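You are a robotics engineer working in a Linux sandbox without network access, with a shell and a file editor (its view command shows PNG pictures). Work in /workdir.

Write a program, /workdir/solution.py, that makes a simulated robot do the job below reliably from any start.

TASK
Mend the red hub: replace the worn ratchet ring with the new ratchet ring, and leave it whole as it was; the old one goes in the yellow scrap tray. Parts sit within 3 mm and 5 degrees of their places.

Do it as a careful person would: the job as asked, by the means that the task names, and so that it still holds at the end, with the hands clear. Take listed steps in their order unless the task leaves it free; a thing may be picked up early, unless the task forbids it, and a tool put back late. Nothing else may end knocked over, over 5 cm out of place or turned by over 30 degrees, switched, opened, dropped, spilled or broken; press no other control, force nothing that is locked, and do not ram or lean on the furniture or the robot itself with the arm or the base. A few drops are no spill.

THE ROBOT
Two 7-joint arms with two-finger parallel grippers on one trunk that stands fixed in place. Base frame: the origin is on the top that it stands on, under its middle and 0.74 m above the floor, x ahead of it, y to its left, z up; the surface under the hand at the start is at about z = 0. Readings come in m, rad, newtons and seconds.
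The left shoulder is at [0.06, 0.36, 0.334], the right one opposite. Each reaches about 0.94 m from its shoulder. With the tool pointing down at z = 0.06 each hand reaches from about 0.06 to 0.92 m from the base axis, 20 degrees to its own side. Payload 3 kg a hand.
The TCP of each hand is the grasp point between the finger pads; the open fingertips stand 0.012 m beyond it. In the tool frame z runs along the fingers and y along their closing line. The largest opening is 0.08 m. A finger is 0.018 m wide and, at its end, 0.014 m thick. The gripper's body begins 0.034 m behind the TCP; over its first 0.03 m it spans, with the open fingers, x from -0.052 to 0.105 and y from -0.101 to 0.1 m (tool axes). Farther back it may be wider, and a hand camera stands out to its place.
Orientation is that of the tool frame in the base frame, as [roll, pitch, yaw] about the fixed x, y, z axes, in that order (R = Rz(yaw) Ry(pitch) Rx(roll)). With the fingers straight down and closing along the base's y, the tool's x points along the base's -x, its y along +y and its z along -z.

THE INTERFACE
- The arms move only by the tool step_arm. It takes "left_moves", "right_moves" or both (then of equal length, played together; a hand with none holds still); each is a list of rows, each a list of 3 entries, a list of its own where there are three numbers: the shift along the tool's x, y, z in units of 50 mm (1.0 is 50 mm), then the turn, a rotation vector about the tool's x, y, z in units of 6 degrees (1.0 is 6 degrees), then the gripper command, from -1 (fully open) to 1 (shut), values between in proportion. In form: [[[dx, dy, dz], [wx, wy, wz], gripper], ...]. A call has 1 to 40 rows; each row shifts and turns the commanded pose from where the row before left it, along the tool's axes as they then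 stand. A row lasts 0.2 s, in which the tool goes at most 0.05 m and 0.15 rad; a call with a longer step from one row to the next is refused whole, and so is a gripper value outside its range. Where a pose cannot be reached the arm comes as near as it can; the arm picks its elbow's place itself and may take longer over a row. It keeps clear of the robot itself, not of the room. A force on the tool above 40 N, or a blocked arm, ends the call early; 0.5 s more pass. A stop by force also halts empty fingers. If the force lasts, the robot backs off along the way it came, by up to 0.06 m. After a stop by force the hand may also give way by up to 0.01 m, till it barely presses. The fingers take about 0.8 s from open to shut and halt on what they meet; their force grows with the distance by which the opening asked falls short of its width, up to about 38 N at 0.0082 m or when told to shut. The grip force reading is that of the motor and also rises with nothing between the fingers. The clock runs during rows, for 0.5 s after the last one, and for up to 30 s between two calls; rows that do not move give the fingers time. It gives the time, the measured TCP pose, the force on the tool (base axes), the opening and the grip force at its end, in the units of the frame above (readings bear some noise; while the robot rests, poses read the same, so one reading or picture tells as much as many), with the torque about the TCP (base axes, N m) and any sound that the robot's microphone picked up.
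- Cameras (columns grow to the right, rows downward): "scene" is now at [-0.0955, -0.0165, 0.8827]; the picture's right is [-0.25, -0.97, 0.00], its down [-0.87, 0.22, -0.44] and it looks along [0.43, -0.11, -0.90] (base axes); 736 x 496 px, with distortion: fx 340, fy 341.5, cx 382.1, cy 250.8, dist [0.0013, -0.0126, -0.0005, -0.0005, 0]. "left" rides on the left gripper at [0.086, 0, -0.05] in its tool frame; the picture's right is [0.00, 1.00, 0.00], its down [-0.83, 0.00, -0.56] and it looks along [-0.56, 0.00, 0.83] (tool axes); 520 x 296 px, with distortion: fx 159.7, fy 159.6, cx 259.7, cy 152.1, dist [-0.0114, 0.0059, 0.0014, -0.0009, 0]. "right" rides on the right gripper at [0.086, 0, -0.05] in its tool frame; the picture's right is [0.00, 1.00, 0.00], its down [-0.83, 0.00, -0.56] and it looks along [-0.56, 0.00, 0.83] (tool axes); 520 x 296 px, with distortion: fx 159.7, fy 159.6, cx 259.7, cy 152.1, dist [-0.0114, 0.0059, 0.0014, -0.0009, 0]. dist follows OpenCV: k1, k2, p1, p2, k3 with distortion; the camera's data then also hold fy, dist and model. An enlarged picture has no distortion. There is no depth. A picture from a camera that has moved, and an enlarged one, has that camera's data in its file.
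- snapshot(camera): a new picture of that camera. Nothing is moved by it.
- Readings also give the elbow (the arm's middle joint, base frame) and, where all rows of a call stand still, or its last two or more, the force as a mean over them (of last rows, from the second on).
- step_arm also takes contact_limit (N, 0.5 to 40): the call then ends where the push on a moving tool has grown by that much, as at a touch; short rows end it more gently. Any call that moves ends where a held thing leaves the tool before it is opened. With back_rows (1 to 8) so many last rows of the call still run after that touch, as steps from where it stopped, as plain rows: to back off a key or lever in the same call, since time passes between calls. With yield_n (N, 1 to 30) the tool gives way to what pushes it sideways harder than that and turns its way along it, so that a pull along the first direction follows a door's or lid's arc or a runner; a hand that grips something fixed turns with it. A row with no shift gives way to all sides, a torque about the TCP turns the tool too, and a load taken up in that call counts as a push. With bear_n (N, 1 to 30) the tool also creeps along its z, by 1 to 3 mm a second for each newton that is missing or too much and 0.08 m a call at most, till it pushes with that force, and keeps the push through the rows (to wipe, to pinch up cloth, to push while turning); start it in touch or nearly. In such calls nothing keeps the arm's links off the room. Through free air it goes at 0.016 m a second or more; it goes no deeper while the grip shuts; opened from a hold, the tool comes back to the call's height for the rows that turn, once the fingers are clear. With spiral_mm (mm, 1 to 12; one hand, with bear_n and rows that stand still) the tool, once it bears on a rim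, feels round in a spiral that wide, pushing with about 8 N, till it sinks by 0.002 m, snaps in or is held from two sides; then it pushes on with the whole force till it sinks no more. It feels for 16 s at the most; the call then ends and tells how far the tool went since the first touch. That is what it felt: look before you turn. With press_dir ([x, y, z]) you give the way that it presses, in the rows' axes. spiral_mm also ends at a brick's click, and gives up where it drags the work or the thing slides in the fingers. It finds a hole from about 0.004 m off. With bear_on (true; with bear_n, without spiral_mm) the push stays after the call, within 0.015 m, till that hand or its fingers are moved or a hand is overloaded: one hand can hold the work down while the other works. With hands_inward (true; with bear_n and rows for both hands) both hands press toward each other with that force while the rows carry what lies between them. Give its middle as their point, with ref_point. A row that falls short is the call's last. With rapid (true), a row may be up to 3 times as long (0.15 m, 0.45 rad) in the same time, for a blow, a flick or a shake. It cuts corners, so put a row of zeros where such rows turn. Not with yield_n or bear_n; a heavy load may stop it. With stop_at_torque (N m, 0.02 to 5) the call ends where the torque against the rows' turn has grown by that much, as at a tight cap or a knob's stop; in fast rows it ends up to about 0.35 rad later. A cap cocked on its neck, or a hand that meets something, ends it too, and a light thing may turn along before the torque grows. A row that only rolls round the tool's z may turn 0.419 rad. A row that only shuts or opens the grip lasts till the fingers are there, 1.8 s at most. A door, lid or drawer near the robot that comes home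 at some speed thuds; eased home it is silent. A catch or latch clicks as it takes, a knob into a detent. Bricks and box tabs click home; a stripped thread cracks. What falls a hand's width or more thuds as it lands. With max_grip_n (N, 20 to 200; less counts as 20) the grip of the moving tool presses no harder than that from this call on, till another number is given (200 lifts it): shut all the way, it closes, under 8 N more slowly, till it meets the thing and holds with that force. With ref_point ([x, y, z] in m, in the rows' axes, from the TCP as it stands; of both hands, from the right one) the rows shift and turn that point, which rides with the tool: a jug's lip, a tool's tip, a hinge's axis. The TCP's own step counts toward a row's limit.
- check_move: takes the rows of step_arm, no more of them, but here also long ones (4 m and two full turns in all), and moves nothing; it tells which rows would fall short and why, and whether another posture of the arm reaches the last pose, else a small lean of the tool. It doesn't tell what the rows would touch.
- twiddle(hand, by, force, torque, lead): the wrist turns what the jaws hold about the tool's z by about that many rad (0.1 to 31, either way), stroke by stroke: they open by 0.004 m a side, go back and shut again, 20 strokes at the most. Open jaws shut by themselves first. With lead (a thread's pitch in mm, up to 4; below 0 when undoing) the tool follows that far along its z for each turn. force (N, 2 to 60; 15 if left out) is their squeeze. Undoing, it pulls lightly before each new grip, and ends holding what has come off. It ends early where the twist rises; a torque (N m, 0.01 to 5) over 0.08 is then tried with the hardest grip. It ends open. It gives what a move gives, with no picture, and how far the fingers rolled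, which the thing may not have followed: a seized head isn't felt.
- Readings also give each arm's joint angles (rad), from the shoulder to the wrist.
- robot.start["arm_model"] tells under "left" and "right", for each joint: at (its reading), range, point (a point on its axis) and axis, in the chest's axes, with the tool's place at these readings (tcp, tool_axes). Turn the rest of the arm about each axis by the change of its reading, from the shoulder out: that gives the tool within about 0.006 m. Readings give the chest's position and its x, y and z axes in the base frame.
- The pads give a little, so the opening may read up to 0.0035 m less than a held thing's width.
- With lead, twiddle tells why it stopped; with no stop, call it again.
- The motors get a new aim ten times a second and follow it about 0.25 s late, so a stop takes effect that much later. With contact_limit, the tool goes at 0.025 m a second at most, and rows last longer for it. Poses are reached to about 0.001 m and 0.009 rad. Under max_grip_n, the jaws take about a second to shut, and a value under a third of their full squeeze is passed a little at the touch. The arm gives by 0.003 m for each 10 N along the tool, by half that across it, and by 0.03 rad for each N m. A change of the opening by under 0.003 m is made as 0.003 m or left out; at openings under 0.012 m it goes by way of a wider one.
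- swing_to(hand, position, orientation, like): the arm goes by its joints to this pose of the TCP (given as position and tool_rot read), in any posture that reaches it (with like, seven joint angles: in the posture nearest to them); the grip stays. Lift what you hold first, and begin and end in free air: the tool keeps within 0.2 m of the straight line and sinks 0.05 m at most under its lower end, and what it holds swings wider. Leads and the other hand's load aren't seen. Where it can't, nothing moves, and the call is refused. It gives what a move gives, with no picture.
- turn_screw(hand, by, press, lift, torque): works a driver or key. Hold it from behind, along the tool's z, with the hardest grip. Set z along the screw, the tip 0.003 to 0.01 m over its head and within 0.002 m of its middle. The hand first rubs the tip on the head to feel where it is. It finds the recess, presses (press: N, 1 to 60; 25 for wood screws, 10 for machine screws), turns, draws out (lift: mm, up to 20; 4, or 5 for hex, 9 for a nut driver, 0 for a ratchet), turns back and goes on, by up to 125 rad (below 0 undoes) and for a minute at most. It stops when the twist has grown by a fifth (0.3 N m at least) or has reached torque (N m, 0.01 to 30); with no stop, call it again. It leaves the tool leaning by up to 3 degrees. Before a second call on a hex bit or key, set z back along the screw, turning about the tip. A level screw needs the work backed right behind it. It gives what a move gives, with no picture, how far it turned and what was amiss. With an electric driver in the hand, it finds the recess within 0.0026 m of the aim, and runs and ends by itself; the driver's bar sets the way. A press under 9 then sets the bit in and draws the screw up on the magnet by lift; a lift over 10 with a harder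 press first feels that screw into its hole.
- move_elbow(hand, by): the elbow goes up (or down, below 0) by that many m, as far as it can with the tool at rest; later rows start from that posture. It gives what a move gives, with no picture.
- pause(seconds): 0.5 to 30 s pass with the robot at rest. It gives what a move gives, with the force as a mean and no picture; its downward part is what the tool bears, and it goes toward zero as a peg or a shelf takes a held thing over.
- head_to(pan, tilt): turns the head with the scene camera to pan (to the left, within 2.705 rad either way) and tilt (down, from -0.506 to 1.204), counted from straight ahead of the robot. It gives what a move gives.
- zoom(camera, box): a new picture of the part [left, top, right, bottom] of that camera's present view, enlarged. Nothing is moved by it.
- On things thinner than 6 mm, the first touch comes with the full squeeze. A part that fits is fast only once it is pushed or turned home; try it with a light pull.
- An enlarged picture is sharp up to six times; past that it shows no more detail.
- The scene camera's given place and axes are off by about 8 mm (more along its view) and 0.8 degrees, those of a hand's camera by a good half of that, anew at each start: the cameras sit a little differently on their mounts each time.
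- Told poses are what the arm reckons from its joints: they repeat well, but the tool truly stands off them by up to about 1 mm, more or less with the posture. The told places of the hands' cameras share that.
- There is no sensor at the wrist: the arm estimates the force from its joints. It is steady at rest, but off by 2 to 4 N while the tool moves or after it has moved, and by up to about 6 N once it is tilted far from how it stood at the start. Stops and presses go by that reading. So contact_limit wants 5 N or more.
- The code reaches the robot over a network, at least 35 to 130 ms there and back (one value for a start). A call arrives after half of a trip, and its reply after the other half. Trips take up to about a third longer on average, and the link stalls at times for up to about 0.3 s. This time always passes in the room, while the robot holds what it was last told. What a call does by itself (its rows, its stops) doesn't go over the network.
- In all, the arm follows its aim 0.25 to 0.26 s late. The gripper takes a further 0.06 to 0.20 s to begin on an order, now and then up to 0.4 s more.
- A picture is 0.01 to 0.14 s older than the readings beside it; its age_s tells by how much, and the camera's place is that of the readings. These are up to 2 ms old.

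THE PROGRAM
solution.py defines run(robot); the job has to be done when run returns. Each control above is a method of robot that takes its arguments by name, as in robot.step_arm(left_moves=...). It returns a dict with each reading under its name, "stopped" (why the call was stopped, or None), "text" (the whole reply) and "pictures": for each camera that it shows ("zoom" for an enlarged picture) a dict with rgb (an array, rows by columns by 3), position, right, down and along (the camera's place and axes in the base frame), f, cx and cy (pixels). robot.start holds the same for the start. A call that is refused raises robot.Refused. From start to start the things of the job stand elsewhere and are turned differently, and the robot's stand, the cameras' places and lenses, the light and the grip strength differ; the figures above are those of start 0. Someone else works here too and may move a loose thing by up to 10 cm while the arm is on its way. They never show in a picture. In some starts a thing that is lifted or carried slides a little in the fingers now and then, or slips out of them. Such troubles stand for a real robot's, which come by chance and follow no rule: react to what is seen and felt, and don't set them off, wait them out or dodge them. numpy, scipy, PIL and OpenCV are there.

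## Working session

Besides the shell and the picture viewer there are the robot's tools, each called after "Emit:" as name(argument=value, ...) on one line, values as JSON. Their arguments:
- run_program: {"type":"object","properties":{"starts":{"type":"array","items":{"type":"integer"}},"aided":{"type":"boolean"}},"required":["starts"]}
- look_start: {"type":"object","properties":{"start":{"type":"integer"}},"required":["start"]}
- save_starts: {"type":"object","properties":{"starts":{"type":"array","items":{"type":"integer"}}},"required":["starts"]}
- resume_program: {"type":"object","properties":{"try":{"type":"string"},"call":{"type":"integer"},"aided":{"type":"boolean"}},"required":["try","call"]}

Start 0 reads:
time: 0.0
left_position: [0.4782, -0.0811, 0.4293]
left_tool_rot: [-3.142, 0.0, 3.142]
left_force: [0.0, 0.0, 0.0]
left_torque: [0.0, 0.0, 0.0]
left_opening: 0.0801
left_grip_force: 0.1
left_joint angles: [0.714, 0.145, 0.106, 1.634, -0.016, 1.363, 0.822]
left_elbow: [0.15, 0.27, 0.635]
right_position: [0.4103, -0.5285, 0.3651]
right_tool_rot: [3.136, 0.0, 3.133]
right_force: [0.0, 0.0, 0.0]
right_torque: [0.0, 0.0, 0.0]
right_opening: 0.0801
right_grip_force: 0.0
right_joint angles: [-0.4, -0.515, -0.045, 2.496, -0.019, 1.164, -0.422]
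right_elbow: [-0.0189, -0.3308, 0.6501]
chest position: [-0.0001, -0.0001, 0.334]
chest axes: [[1.0, 0.0, 0.0], [0.0, 1.0, 0.0], [0.0, 0.0, 1.0]]
head pan, tilt: [-0.25, 1.117]
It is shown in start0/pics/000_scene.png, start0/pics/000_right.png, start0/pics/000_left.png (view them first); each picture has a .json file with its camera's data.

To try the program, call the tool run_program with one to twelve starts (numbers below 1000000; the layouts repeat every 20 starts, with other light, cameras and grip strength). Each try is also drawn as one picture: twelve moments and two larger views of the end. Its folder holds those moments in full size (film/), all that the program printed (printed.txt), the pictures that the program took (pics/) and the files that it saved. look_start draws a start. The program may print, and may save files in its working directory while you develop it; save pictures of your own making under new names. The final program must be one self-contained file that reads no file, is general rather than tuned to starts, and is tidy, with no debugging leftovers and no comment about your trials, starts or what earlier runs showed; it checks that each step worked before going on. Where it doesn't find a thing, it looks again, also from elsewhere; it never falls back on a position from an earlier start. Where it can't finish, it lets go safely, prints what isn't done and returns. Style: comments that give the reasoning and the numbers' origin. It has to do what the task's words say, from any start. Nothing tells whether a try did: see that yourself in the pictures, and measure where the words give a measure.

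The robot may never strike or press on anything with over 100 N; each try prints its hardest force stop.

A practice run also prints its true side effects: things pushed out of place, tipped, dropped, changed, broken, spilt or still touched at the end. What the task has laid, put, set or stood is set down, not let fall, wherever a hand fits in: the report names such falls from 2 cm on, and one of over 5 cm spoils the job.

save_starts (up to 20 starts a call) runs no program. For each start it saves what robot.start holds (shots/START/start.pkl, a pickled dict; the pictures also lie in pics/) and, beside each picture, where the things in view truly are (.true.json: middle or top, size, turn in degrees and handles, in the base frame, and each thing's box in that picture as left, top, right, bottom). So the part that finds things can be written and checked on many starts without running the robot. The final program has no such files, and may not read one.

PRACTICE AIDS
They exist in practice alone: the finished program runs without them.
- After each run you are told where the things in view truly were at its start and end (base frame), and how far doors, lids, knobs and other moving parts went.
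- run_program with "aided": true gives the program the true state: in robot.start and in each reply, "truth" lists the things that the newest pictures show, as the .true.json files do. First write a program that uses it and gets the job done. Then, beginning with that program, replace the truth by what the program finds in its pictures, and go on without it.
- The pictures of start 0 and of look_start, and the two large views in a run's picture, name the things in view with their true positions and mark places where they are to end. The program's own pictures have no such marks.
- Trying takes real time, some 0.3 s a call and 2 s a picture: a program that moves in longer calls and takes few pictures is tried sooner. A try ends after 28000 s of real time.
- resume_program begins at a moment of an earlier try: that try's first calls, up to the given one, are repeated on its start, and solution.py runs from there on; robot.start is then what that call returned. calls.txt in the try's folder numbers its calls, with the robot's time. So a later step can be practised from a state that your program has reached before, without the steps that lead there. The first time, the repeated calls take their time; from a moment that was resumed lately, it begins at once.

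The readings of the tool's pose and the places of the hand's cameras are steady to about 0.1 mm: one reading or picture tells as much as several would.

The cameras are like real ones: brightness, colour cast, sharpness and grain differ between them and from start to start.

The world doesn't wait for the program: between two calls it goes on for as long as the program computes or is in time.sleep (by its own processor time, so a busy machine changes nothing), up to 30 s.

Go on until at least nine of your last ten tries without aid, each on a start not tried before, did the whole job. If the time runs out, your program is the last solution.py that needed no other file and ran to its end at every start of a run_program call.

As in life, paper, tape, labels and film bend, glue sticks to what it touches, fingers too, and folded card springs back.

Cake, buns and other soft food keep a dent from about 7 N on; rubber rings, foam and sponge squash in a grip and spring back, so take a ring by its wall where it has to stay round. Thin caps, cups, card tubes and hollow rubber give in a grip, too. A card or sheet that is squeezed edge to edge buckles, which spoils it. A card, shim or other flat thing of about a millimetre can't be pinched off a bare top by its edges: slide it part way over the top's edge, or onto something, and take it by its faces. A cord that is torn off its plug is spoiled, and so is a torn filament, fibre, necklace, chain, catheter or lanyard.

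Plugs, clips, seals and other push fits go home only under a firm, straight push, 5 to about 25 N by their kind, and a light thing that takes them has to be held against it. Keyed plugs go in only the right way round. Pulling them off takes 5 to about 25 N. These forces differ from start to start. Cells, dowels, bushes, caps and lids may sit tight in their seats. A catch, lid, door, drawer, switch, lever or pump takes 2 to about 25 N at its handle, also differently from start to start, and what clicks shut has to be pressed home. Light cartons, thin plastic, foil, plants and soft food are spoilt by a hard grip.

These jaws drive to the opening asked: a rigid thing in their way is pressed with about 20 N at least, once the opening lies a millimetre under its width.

```bash
cd /workdir; ls -laR . | head -50; cat start0/pics/*.json; nproc; free -g; python3 -c "import cv2, scipy, numpy; print(cv2.__version__, scipy.__version__, numpy.__version__)"
```

```text
.:
total 16
drwxr-xr-x  4 agent agent 4096 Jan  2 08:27 .
drwxr-xr-x 22 root  root  4096 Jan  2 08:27 ..
drwxr-xr-x  2 agent agent 4096 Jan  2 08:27 pics
drwxr-xr-x  3 agent agent 4096 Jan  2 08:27 start0

./pics:
total 8
drwxr-xr-x 2 agent agent 4096 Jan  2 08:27 .
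drwxr-xr-x 4 agent agent 4096 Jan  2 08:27 ..

./start0:
total 12
drwxr-xr-x 3 agent agent 4096 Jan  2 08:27 .
drwxr-xr-x 4 agent agent 4096 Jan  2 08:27 ..
drwxr-xr-x 2 agent agent 4096 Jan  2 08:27 pics

./start0/pics:
total 996
drwxr-xr-x 2 agent agent   4096 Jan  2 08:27 .
drwxr-xr-x 3 agent agent   4096 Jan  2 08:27 ..
-rw-r--r-- 1 agent agent    272 Jan  1  1970 000_left.json
-rw-r--r-- 1 agent agent 268093 Jan  1  1970 000_left.png
-rw-r--r-- 1 agent agent    275 Jan  1  1970 000_right.json
-rw-r--r-- 1 agent agent 244644 Jan  1  1970 000_right.png
-rw-r--r-- 1 agent agent    279 Jan  1  1970 000_scene.json
-rw-r--r-- 1 agent agent 480133 Jan  1  1970 000_scene.png
{"position": [0.3924, -0.0813, 0.48], "right": [0.0003, 1.0, -0.0007], "down": [0.827, 0.0001, 0.5623], "along": [0.5623, -0.0007, -0.827], "f": 159.7, "cx": 259.7, "cy": 152.1, "fy": 159.6, "dist": [-0.0114, 0.0059, 0.0014, -0.0009, 0], "model": "radial", "age_s": 0.033}{"position": [0.3232, -0.5272, 0.4152], "right": [0.0086, 1.0, 0.0038], "down": [0.8269, -0.0092, 0.5622], "along": [0.5622, -0.0017, -0.827], "f": 159.7, "cx": 259.7, "cy": 152.1, "fy": 159.6, "dist": [-0.0114, 0.0059, 0.0014, -0.0009, 0], "model": "radial", "age_s": 0.035}{"position": [-0.0955, -0.0165, 0.8827], "right": [-0.2471, -0.969, 0.0], "down": [-0.8706, 0.222, -0.4391], "along": [0.4255, -0.1085, -0.8984], "f": 340.0, "cx": 382.1, "cy": 250.8, "fy": 341.5, "dist": [0.0013, -0.0126, -0.0005, -0.0005, 0], "model": "radial", "age_s": 0.045}2
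               total        used        free      shared  buff/cache   available
Mem:               3           0           3           0           0           3
Swap:              0           0           0
4.12.0 1.16.1 2.3.5
```

View /workdir/start0/pics/000_scene.png

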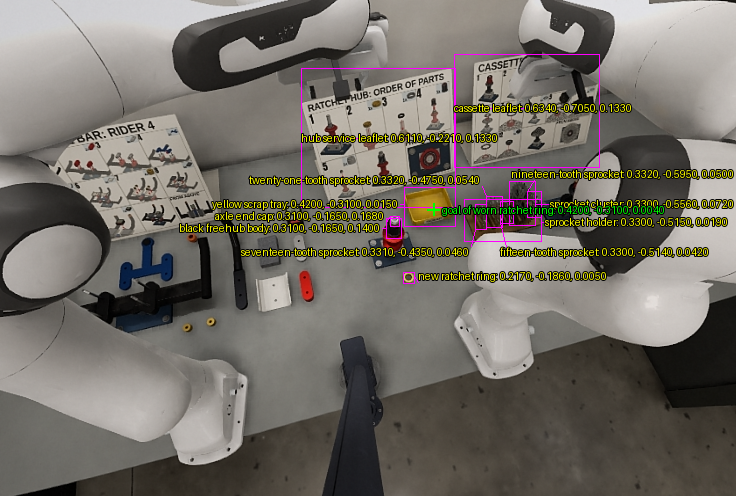

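View /workdir/start0/pics/000_right.png

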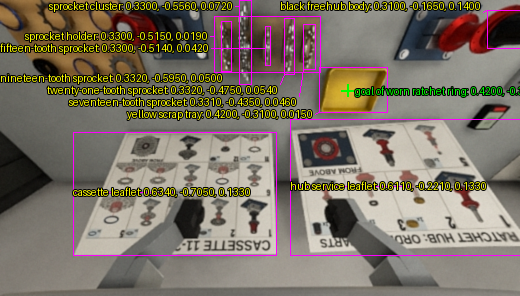

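View /workdir/start0/pics/000_left.png

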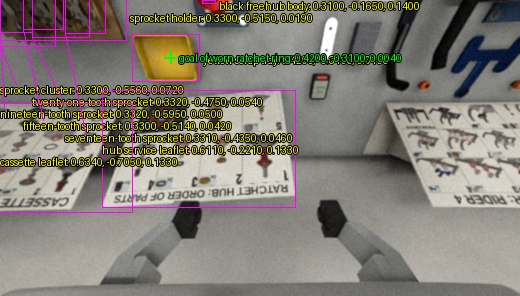

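Emit:
save_starts(starts=[0,1,2,3,4,5,6,7,8,9,10,11,12,13,14,15,16,17,18,19])

```text
shots/0: start.pkl, pics/000_scene.true.json, pics/000_right.true.json, pics/000_left.true.json
shots/1: start.pkl, pics/000_scene.true.json, pics/000_right.true.json, pics/000_left.true.json
shots/2: start.pkl, pics/000_scene.true.json, pics/000_right.true.json, pics/000_left.true.json
shots/3: start.pkl, pics/000_scene.true.json, pics/000_right.true.json, pics/000_left.true.json
shots/4: start.pkl, pics/000_scene.true.json, pics/000_right.true.json, pics/000_left.true.json
shots/5: start.pkl, pics/000_scene.true.json, pics/000_right.true.json, pics/000_left.true.json
shots/6: start.pkl, pics/000_scene.true.json, pics/000_right.true.json, pics/000_left.true.json
shots/7: start.pkl, pics/000_scene.true.json, pics/000_right.true.json, pics/000_left.true.json
shots/8: start.pkl, pics/000_scene.true.json, pics/000_right.true.json, pics/000_left.true.json
shots/9: start.pkl, pics/000_scene.true.json, pics/000_right.true.json, pics/000_left.true.json
shots/10: start.pkl, pics/000_scene.true.json, pics/000_right.true.json, pics/000_left.true.json
shots/11: start.pkl, pics/000_scene.true.json, pics/000_right.true.json, pics/000_left.true.json
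shots/12: start.pkl, pics/000_scene.true.json, pics/000_right.true.json, pics/000_left.true.json
shots/13: start.pkl, pics/000_scene.true.json, pics/000_right.true.json, pics/000_left.true.json
shots/14: start.pkl, pics/000_scene.true.json, pics/000_right.true.json, pics/000_left.true.json
shots/15: start.pkl, pics/000_scene.true.json, pics/000_right.true.json, pics/000_left.true.json
shots/16: start.pkl, pics/000_scene.true.json, pics/000_right.true.json, pics/000_left.true.json
shots/17: start.pkl, pics/000_scene.true.json, pics/000_right.true.json, pics/000_left.true.json
shots/18: start.pkl, pics/000_scene.true.json, pics/000_right.true.json, pics/000_left.true.json
shots/19: start.pkl, pics/000_scene.true.json, pics/000_right.true.json, pics/000_left.true.json
```

```bash
cd /workdir; cat > solution.py <<'E'
import numpy as np, cv2
def run(robot):
    s=robot.start
    print({k:v for k,v in s.items() if k not in('pictures',)})
    for b in ([296,60,466,215],[300,95,390,155],[370,85,460,145],[310,135,400,195],[380,130,470,190],[350,205,440,290]):
        r=robot.zoom(camera='scene',box=b)
        print(r['text'])
        print({k:v for k,v in r['pictures']['zoom'].items() if k!='rgb'}, r['pictures']['zoom']['rgb'].shape)
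E
```

```text
(no output)
```

Emit:
run_program(starts=[0], aided=true)

```text
start 0: the program ran to its end; ended at 0 s after 6 calls; force stops 0; side effects: none; picture: runs/002_start0/film.png
truly, at the start (base frame, m): new ratchet ring middle [0.217, -0.186, 0.005], turned -24.0 degrees; black freehub body middle [0.31, -0.165, 0.14], turned -90.0 degrees; axle end cap middle [0.31, -0.165, 0.168], turned -90.0 degrees; scrap top [0.42, -0.31, 0.004], turned -90.0 degrees; sprocket cluster middle [0.33, -0.556, 0.072], turned 90.0 degrees; twenty-one-tooth sprocket middle [0.332, -0.475, 0.054], turned 180.0 degrees; nineteen-tooth sprocket middle [0.332, -0.595, 0.05], turned 180.0 degrees; fifteen-tooth sprocket middle [0.33, -0.514, 0.042], turned -90.0 degrees; seventeen-tooth sprocket middle [0.331, -0.435, 0.046], turned 180.0 degrees; sprocket holder middle [0.33, -0.515, 0.019], turned -90.0 degrees; hub service leaflet middle [0.611, -0.221, 0.133], turned -85.0 degrees; cassette leaflet middle [0.634, -0.705, 0.133], turned -90.0 degrees; yellow scrap tray middle [0.42, -0.31, 0.015], turned -90.0 degrees
truly, at the end (base frame, m): new ratchet ring middle [0.217, -0.186, 0.005], turned -24.0 degrees; black freehub body middle [0.31, -0.165, 0.14], turned -90.0 degrees; axle end cap middle [0.31, -0.165, 0.168], turned -90.0 degrees; scrap top [0.42, -0.31, 0.004], turned -90.0 degrees; sprocket cluster middle [0.33, -0.556, 0.072], turned 90.0 degrees; twenty-one-tooth sprocket middle [0.332, -0.475, 0.054], turned 180.0 degrees; nineteen-tooth sprocket middle [0.332, -0.595, 0.05], turned 180.0 degrees; fifteen-tooth sprocket middle [0.33, -0.514, 0.042], turned -90.0 degrees; seventeen-tooth sprocket middle [0.331, -0.435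, 0.046], turned 180.0 degrees; sprocket holder middle [0.33, -0.515, 0.019], turned -90.0 degrees; hub service leaflet middle [0.611, -0.221, 0.133], turned -85.0 degrees; cassette leaflet middle [0.634, -0.705, 0.133], turned -90.0 degrees; yellow scrap tray middle [0.42, -0.31, 0.015], turned -90.0 degrees
24], 'range': [[-2.86234, 2.86234], [-1.72788, 1.72788], [-2.86234, 2.86234], [0.10472, 3.03687], [-2.86234, 2.86234], [-0.57596, 3.12414], [-3.64774, 2.07694]], 'point': [[0.06, -0.36, 0.0], [0.06, -0.36, 0.0], [-0.0834, -0.2993, 0.275], [-0.0188, -0.3307, 0.3156], [0.3304, -0.4929, 0.2383], [0.3304, -0.4929, 0.2383], [0.4103, -0.5292, 0.1311]], 'axis': [[0.0, 0.0, 1.0], [0.3896, 0.921, 0.0], [-0.4539, 0.192, 0.8701], [0.4252, 0.9048, 0.0222], [0.8339, -0.3821, -0.3984], [0.4181, 0.9084, 0.004], [-0.0004, 0.0046, -1.0]], 'slides': [False, False, False, False, False, False, False], 'tcp': [0.4103, -0.5287, 0.0311], 'tool_axes': [[-1.0, 0.0081, 0.0005], [0.0082, 1.0, 0.0046], [-0.0004, 0.0046, -1.0]]}}}
3.23 times; it has an f, cx and cy of its own
{'position': array([-0.0955, -0.0165,  0.8827]), 'right': array([-0.2471, -0.969 ,  0.    ]), 'down': array([-0.8706,  0.222 , -0.4391]), 'along': array([ 0.4255, -0.1085, -0.8984]), 'f': 1098.6, 'cx': 371.2, 'cy': 614.1, 'age_s': 0.028} (499, 736, 3)
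8.18 times; it has an f, cx and cy of its own
{'position': array([-0.0955, -0.0165,  0.8827]), 'right': array([-0.2471, -0.969 ,  0.    ]), 'down': array([-0.8706,  0.222 , -0.4391]), 'along': array([ 0.4255, -0.1085, -0.8984]), 'f': 2780.6, 'cx': 670.7, 'cy': 1273.3, 'age_s': 0.021} (499, 736, 3)
8.17 times; it has an f, cx and cy of its own
{'position': array([-0.0955, -0.0165,  0.8827]), 'right': array([-0.2471, -0.969 ,  0.    ]), 'down': array([-0.8706,  0.222 , -0.4391]), 'along': array([ 0.4255, -0.1085, -0.8984]), 'f': 2777.8, 'cx': 98.7, 'cy': 1353.8, 'age_s': 0.048} (499, 736, 3)
8.19 times; it has an f, cx and cy of its own
{'position': array([-0.0955, -0.0165,  0.8827]), 'right': array([-0.2471, -0.969 ,  0.    ]), 'down': array([-0.8706,  0.222 , -0.4391]), 'along': array([ 0.4255, -0.1085, -0.8984]), 'f': 2783.3, 'cx': 589.6, 'cy': 948.5, 'age_s': 0.041} (499, 736, 3)
8.17 times; it has an f, cx and cy of its own
{'position': array([-0.0955, -0.0165,  0.8827]), 'right': array([-0.2471, -0.969 ,  0.    ]), 'down': array([-0.8706,  0.222 , -0.4391]), 'along': array([ 0.4255, -0.1085, -0.8984]), 'f': 2777.8, 'cx': 17.1, 'cy': 988.0, 'age_s': 0.034} (499, 736, 3)
5.90 times; it has an f, cx and cy of its own
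{'position': array([-0.0955, -0.0165,  0.8827]), 'right': array([-0.2471, -0.969 ,  0.    ]), 'down': array([-0.8706,  0.222 , -0.4391]), 'along': array([ 0.4255, -0.1085, -0.8984]), 'f': 2005.0, 'cx': 291.7, 'cy': 268.6, 'age_s': 0.027} (499, 736, 3)
```

```bash
cd /workdir; ls -R runs | head -60; cat runs/002_start0/printed.txt | head -c 7000; cat shots/0/pics/000_scene.true.json
```

```text
runs:
002_start0

runs/002_start0:
calls.txt
film
film.png
pics
printed.txt
solution.py

runs/002_start0/film:
00_0s.png
01_0s.png
02_0s.png
03_0s.png
04_0s.png
05_0s.png
06_0s.png
07_0s.png
08_0s.png
09_0s.png
10_0s.png
11_0s.png

runs/002_start0/pics:
000_left.json
000_left.png
000_right.json
000_right.png
000_scene.json
000_scene.png
001_zoom.json
001_zoom.png
002_zoom.json
002_zoom.png
003_zoom.json
003_zoom.png
004_zoom.json
004_zoom.png
005_zoom.json
005_zoom.png
006_zoom.json
006_zoom.png
{'stopped': None, 'text': 'time: 0.0\nleft_position: [0.4782, -0.0811, 0.4293]\nleft_tool_rot: [-3.142, 0.0, 3.142]\nleft_force: [0.0, 0.0, 0.0]\nleft_torque: [0.0, 0.0, 0.0]\nleft_opening: 0.0801\nleft_grip_force: 0.1\nleft_joint angles: [0.714, 0.145, 0.106, 1.634, -0.016, 1.363, 0.822]\nleft_elbow: [0.15, 0.27, 0.635]\nright_position: [0.4103, -0.5285, 0.3651]\nright_tool_rot: [3.136, 0.0, 3.133]\nright_force: [0.0, 0.0, 0.0]\nright_torque: [0.0, 0.0, 0.0]\nright_opening: 0.0801\nright_grip_force: 0.0\nright_joint angles: [-0.4, -0.515, -0.045, 2.496, -0.019, 1.164, -0.422]\nright_elbow: [-0.0189, -0.3308, 0.6501]\nchest position: [-0.0001, -0.0001, 0.334]\nchest axes: [[1.0, 0.0, 0.0], [0.0, 1.0, 0.0], [0.0, 0.0, 1.0]]\nhead pan, tilt: [-0.25, 1.117]', 'time': 0.0, 'left_position': [0.4782, -0.0811, 0.4293], 'left_tool_rot': [-3.142, 0.0, 3.142], 'left_force': [0.0, 0.0, 0.0], 'left_torque':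 [0.0, 0.0, 0.0], 'left_opening': 0.0801, 'left_grip_force': 0.1, 'left_joint angles': [0.714, 0.145, 0.106, 1.634, -0.016, 1.363, 0.822], 'left_elbow': [0.15, 0.27, 0.635], 'right_position': [0.4103, -0.5285, 0.3651], 'right_tool_rot': [3.136, 0.0, 3.133], 'right_force': [0.0, 0.0, 0.0], 'right_torque': [0.0, 0.0, 0.0], 'right_opening': 0.0801, 'right_grip_force': 0.0, 'right_joint angles': [-0.4, -0.515, -0.045, 2.496, -0.019, 1.164, -0.422], 'right_elbow': [-0.0189, -0.3308, 0.6501], 'chest position': [-0.0001, -0.0001, 0.334], 'chest axes': [[1.0, 0.0, 0.0], [0.0, 1.0, 0.0], [0.0, 0.0, 1.0]], 'head pan, tilt': [-0.25, 1.117], 'truth': [{'name': 'new ratchet ring', 'centre': [0.217, -0.186, 0.005], 'size': [0.03, 0.03, 0.009], 'yaw': -24.0, 'tilt': 0, 'foot_top_z': [0.0, 0.009]}, {'name': 'black freehub body', 'centre': [0.31, -0.165, 0.14], 'size': [0.04, 0.04, 0.04], 'yaw': -90.0, 'tilt': 0, 'foot_top_z': [0.12, 0.16]}, {'name': 'axle end cap', 'centre': [0.31, -0.165, 0.168], 'size': [0.022, 0.022, 0.016], 'yaw': -90.0, 'tilt': 0, 'foot_top_z': [0.16, 0.176]}, {'name': 'scrap', 'top': [0.42, -0.31, 0.004], 'size': [0.124, 0.094], 'yaw': -90.0}, {'name': 'sprocket cluster', 'centre': [0.33, -0.556, 0.072], 'size': [0.124, 0.122, 0.01], 'yaw': 90.0, 'tilt': 91, 'foot_top_z': [0.01, 0.134]}, {'name': 'twenty-one-tooth sprocket', 'centre': [0.332, -0.475, 0.054], 'size': [0.088, 0.086, 0.002], 'yaw': 180.0, 'tilt': 90, 'foot_top_z': [0.008, 0.1]}, {'name': 'nineteen-tooth sprocket', 'centre': [0.332, -0.595, 0.05], 'size': [0.08, 0.078, 0.002], 'yaw': 180.0, 'tilt': 90, 'foot_top_z': [0.008, 0.091]}, {'name': 'fifteen-tooth sprocket', 'centre': [0.33, -0.514, 0.042], 'size': [0.063, 0.063, 0.004], 'yaw': -90.0, 'tilt': 89, 'foot_top_z': [0.01, 0.074]}, {'name': 'seventeen-tooth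 sprocket', 'centre': [0.331, -0.435, 0.046], 'size': [0.072, 0.07, 0.002], 'yaw': 180.0, 'tilt': 90, 'foot_top_z': [0.009, 0.083]}, {'name': 'sprocket holder', 'centre': [0.33, -0.515, 0.019], 'size': [0.21, 0.1, 0.038], 'yaw': -90.0, 'tilt': 0, 'foot_top_z': [0.0, 0.038]}, {'name': 'hub service leaflet', 'centre': [0.611, -0.221, 0.133], 'size': [0.42, 0.193, 0.265], 'yaw': -85.0, 'tilt': 0, 'foot_top_z': [0.0, 0.265]}, {'name': 'cassette leaflet', 'centre': [0.634, -0.705, 0.133], 'size': [0.42, 0.193, 0.265], 'yaw': -90.0, 'tilt': 0, 'foot_top_z': [0.0, 0.265]}, {'name': 'yellow scrap tray', 'centre': [0.42, -0.31, 0.015], 'size': [0.13, 0.1, 0.03], 'yaw': -90.0, 'tilt': 0, 'foot_top_z': [0.0, 0.03]}], 'arm_model': {'left': {'at': [0.71367, 0.14573, 0.10681, 1.6338, -0.01588, 1.36328, 0.82275], 'range': [[-2.86234, 2.86234], [-1.72788, 1.72788], [-2.86234, 2.86234], [0.10472, 3.03687], [-2.86234, 2.86234], [-0.57596, 3.12414], [-3.64774, 2.07694]], 'point': [[0.06, 0.36, 0.0], [0.06, 0.36, 0.0], [0.0947, 0.33, 0.3127], [0.1503, 0.2702, 0.3008], [0.4185, -0.0168, 0.3023], [0.4185, -0.0168, 0.3023], [0.4783, -0.0812, 0.1953]], 'axis': [[0.0, 0.0, -1.0], [0.6546, 0.756, 0.0], [-0.1097, 0.095, -0.9894], [0.7306, 0.6827, -0.0155], [-0.6657, 0.7171, 0.2063], [0.7329, 0.6804, 0.0001], [0.0001, -0.0002, 1.0]], 'slides': [False, False, False, False, False, False, False], 'tcp': [0.4783, -0.0812, 0.0953], 'tool_axes': [[-1.0, -0.0002, 0.0001], [-0.0002, 1.0, 0.0002], [-0.0001, 0.0002, -1.0]]}, 'right': {'at': [-0.4002, -0.5154, -0.04503, 2.49565, -0.01972, 1.16344, -0.42324], 'range': [[-2.86234, 2.86234], [-1.72788, 1.72788], [-2.86234, 2.86234], [0.10472, 3.03687], [-2.86234, 2.86234], [-0.57596, 3.12414], [-3.64774, 2.07694]], 'point': [[0.06, -0.36, 0.0], [0.06, -0.36, 0.0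], [-0.0834, -0.2993, 0.275], [-0.0188, -0.3307, 0.3156], [0.3304, -0.4929, 0.2383], [0.3304, -0.4929, 0.2383], [0.4103, -0.5292, 0.1311]], 'axis': [[0.0, 0.0, 1.0], [0.3896, 0.921, 0.0], [-0.4539, 0.192, 0.8701], [0.4252, 0.9048, 0.0222], [0.8339, -0.3821, -0.3984], [0.4181, 0.9084, 0.004], [-0.0004, 0.0046, -1.0]], 'slides': [False, False, False, False, False, False, False], 'tcp': [0.4103, -0.5287, 0.0311], 'tool_axes': [[-1.0, 0.0081, 0.0005], [0.0082, 1.0, 0.0046], [-0.0004, 0.0046, -1.0]]}}}
3.23 times; it has an f, cx and cy of its own
{'position': array([-0.0955, -0.0165,  0.8827]), 'right': array([-0.2471, -0.969 ,  0.    ]), 'down': array([-0.8706,  0.222 , -0.4391]), 'along': array([ 0.4255, -0.1085, -0.8984]), 'f': 1098.6, 'cx': 371.2, 'cy': 614.1, 'age_s': 0.028} (499, 736, 3)
8.18 times; it has an f, cx and cy of its own
{'position': array([-0.0955, -0.0165,  0.8827]), 'right': array([-0.2471, -0.969 ,  0.    ]), 'down': array([-0.8706,  0.222 , -0.4391]), 'along': array([ 0.4255, -0.1085, -0.8984]), 'f': 2780.6, 'cx': 670.7, 'cy': 1273.3, 'age_s': 0.021} (499, 736, 3)
8.17 times; it has an f, cx and cy of its own
{'position': array([-0.0955, -0.0165,  0.8827]), 'right': array([-0.2471, -0.969 ,  0.    ]), 'down': array([-0.8706,  0.222 , -0.4391]), 'along': array([ 0.4255, -0.1085, -0.8984]), 'f': 2777.8, 'cx': 98.7, 'cy': 1353.8, 'age_s': 0.048} (499, 736, 3)
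8.19 times; it has an f, cx and cy of its own
{'position': array([-0.0955, -0.0165,  0.8827]), 'right': array([-0.2471, -0.969 ,  0.    ]), 'down': array([-0.8706,  0.222 , -0.4391]), 'along': array([ 0.4255, -0.1085, -0.8984]), 'f': 2783.3, 'cx': 589.6, 'cy': 948.5, 'age_s': 0.041} (499, 736, 3)
8.17 times; it has an f, cx and cy of its own
{'position': array([-0.0955, -0.0165,  0.8827]), 'right': array([-0.2471, -0.969 ,  0.    ]), 'down': array([-0.8706,  0.222 , -0.4391]), 'along': array([ 0.4255, -0.1085, -0.8984]), 'f': 2777.8, 'cx': 17.1, 'cy': 988.0, 'age_s': 0.034} (499, 736, 3)
5.90 times; it has an f, cx and cy of its own
{'position': array([-0.0955, -0.0165,  0.8827]), 'right': array([-0.2471, -0.969 ,  0.    ]), 'down': array([-0.8706,  0.222 , -0.4391]), 'along': array([ 0.4255, -0.1085, -0.8984]), 'f': 2005.0, 'cx': 291.7, 'cy': 268.6, 'age_s': 0.027} (499, 736, 3)
{"time_s": 0.0, "things": [{"name": "new ratchet ring", "centre": [0.217, -0.186, 0.005], "size": [0.03, 0.03, 0.009], "yaw": -24.0, "tilt": 0, "foot_top_z": [0.0, 0.009], "box": [403, 272, 414, 283]}, {"name": "black freehub body", "centre": [0.31, -0.165, 0.14], "size": [0.04, 0.04, 0.04], "yaw": -90.0, "tilt": 0, "foot_top_z": [0.12, 0.16], "box": [386, 218, 401, 238]}, {"name": "axle end cap", "centre": [0.31, -0.165, 0.168], "size": [0.022, 0.022, 0.016], "yaw": -90.0, "tilt": 0, "foot_top_z": [0.16, 0.176], "box": [390, 216, 399, 226]}, {"name": "scrap", "top": [0.42, -0.31, 0.004], "size": [0.124, 0.094], "yaw": -90.0}, {"name": "sprocket cluster", "centre": [0.33, -0.556, 0.072], "size": [0.124, 0.122, 0.01], "yaw": 90.0, "tilt": 91, "foot_top_z": [0.01, 0.134], "box": [509, 181, 535, 225]}, {"name": "twenty-one-tooth sprocket", "centre": [0.332, -0.475, 0.054], "size": [0.088, 0.086, 0.002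], "yaw": 180.0, "tilt": 90, "foot_top_z": [0.008, 0.1], "box": [486, 196, 502, 227]}, {"name": "nineteen-tooth sprocket", "centre": [0.332, -0.595, 0.05], "size": [0.08, 0.078, 0.002], "yaw": 180.0, "tilt": 90, "foot_top_z": [0.008, 0.091], "box": [527, 191, 541, 217]}, {"name": "fifteen-tooth sprocket", "centre": [0.33, -0.514, 0.042], "size": [0.063, 0.063, 0.004], "yaw": -90.0, "tilt": 89, "foot_top_z": [0.01, 0.074], "box": [500, 201, 513, 223]}, {"name": "seventeen-tooth sprocket", "centre": [0.331, -0.435, 0.046], "size": [0.072, 0.07, 0.002], "yaw": 180.0, "tilt": 90, "foot_top_z": [0.009, 0.083], "box": [475, 204, 486, 229]}, {"name": "sprocket holder", "centre": [0.33, -0.515, 0.019], "size": [0.21, 0.1, 0.038], "yaw": -90.0, "tilt": 0, "foot_top_z": [0.0, 0.038], "box": [464, 199, 541, 241]}, {"name": "hub service leaflet", "centre": [0.611, -0.221, 0.133], "size": [0.42, 0.193, 0.265], "yaw": -85.0, "tilt": 0, "foot_top_z": [0.0, 0.265], "box": [301, 68, 455, 207]}, {"name": "cassette leaflet", "centre": [0.634, -0.705, 0.133], "size": [0.42, 0.193, 0.265], "yaw": -90.0, "tilt": 0, "foot_top_z": [0.0, 0.265], "box": [454, 54, 599, 167]}, {"name": "yellow scrap tray", "centre": [0.42, -0.31, 0.015], "size": [0.13, 0.1, 0.03], "yaw": -90.0, "tilt": 0, "foot_top_z": [0.0, 0.03], "box": [404, 187, 455, 226]}]}
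```

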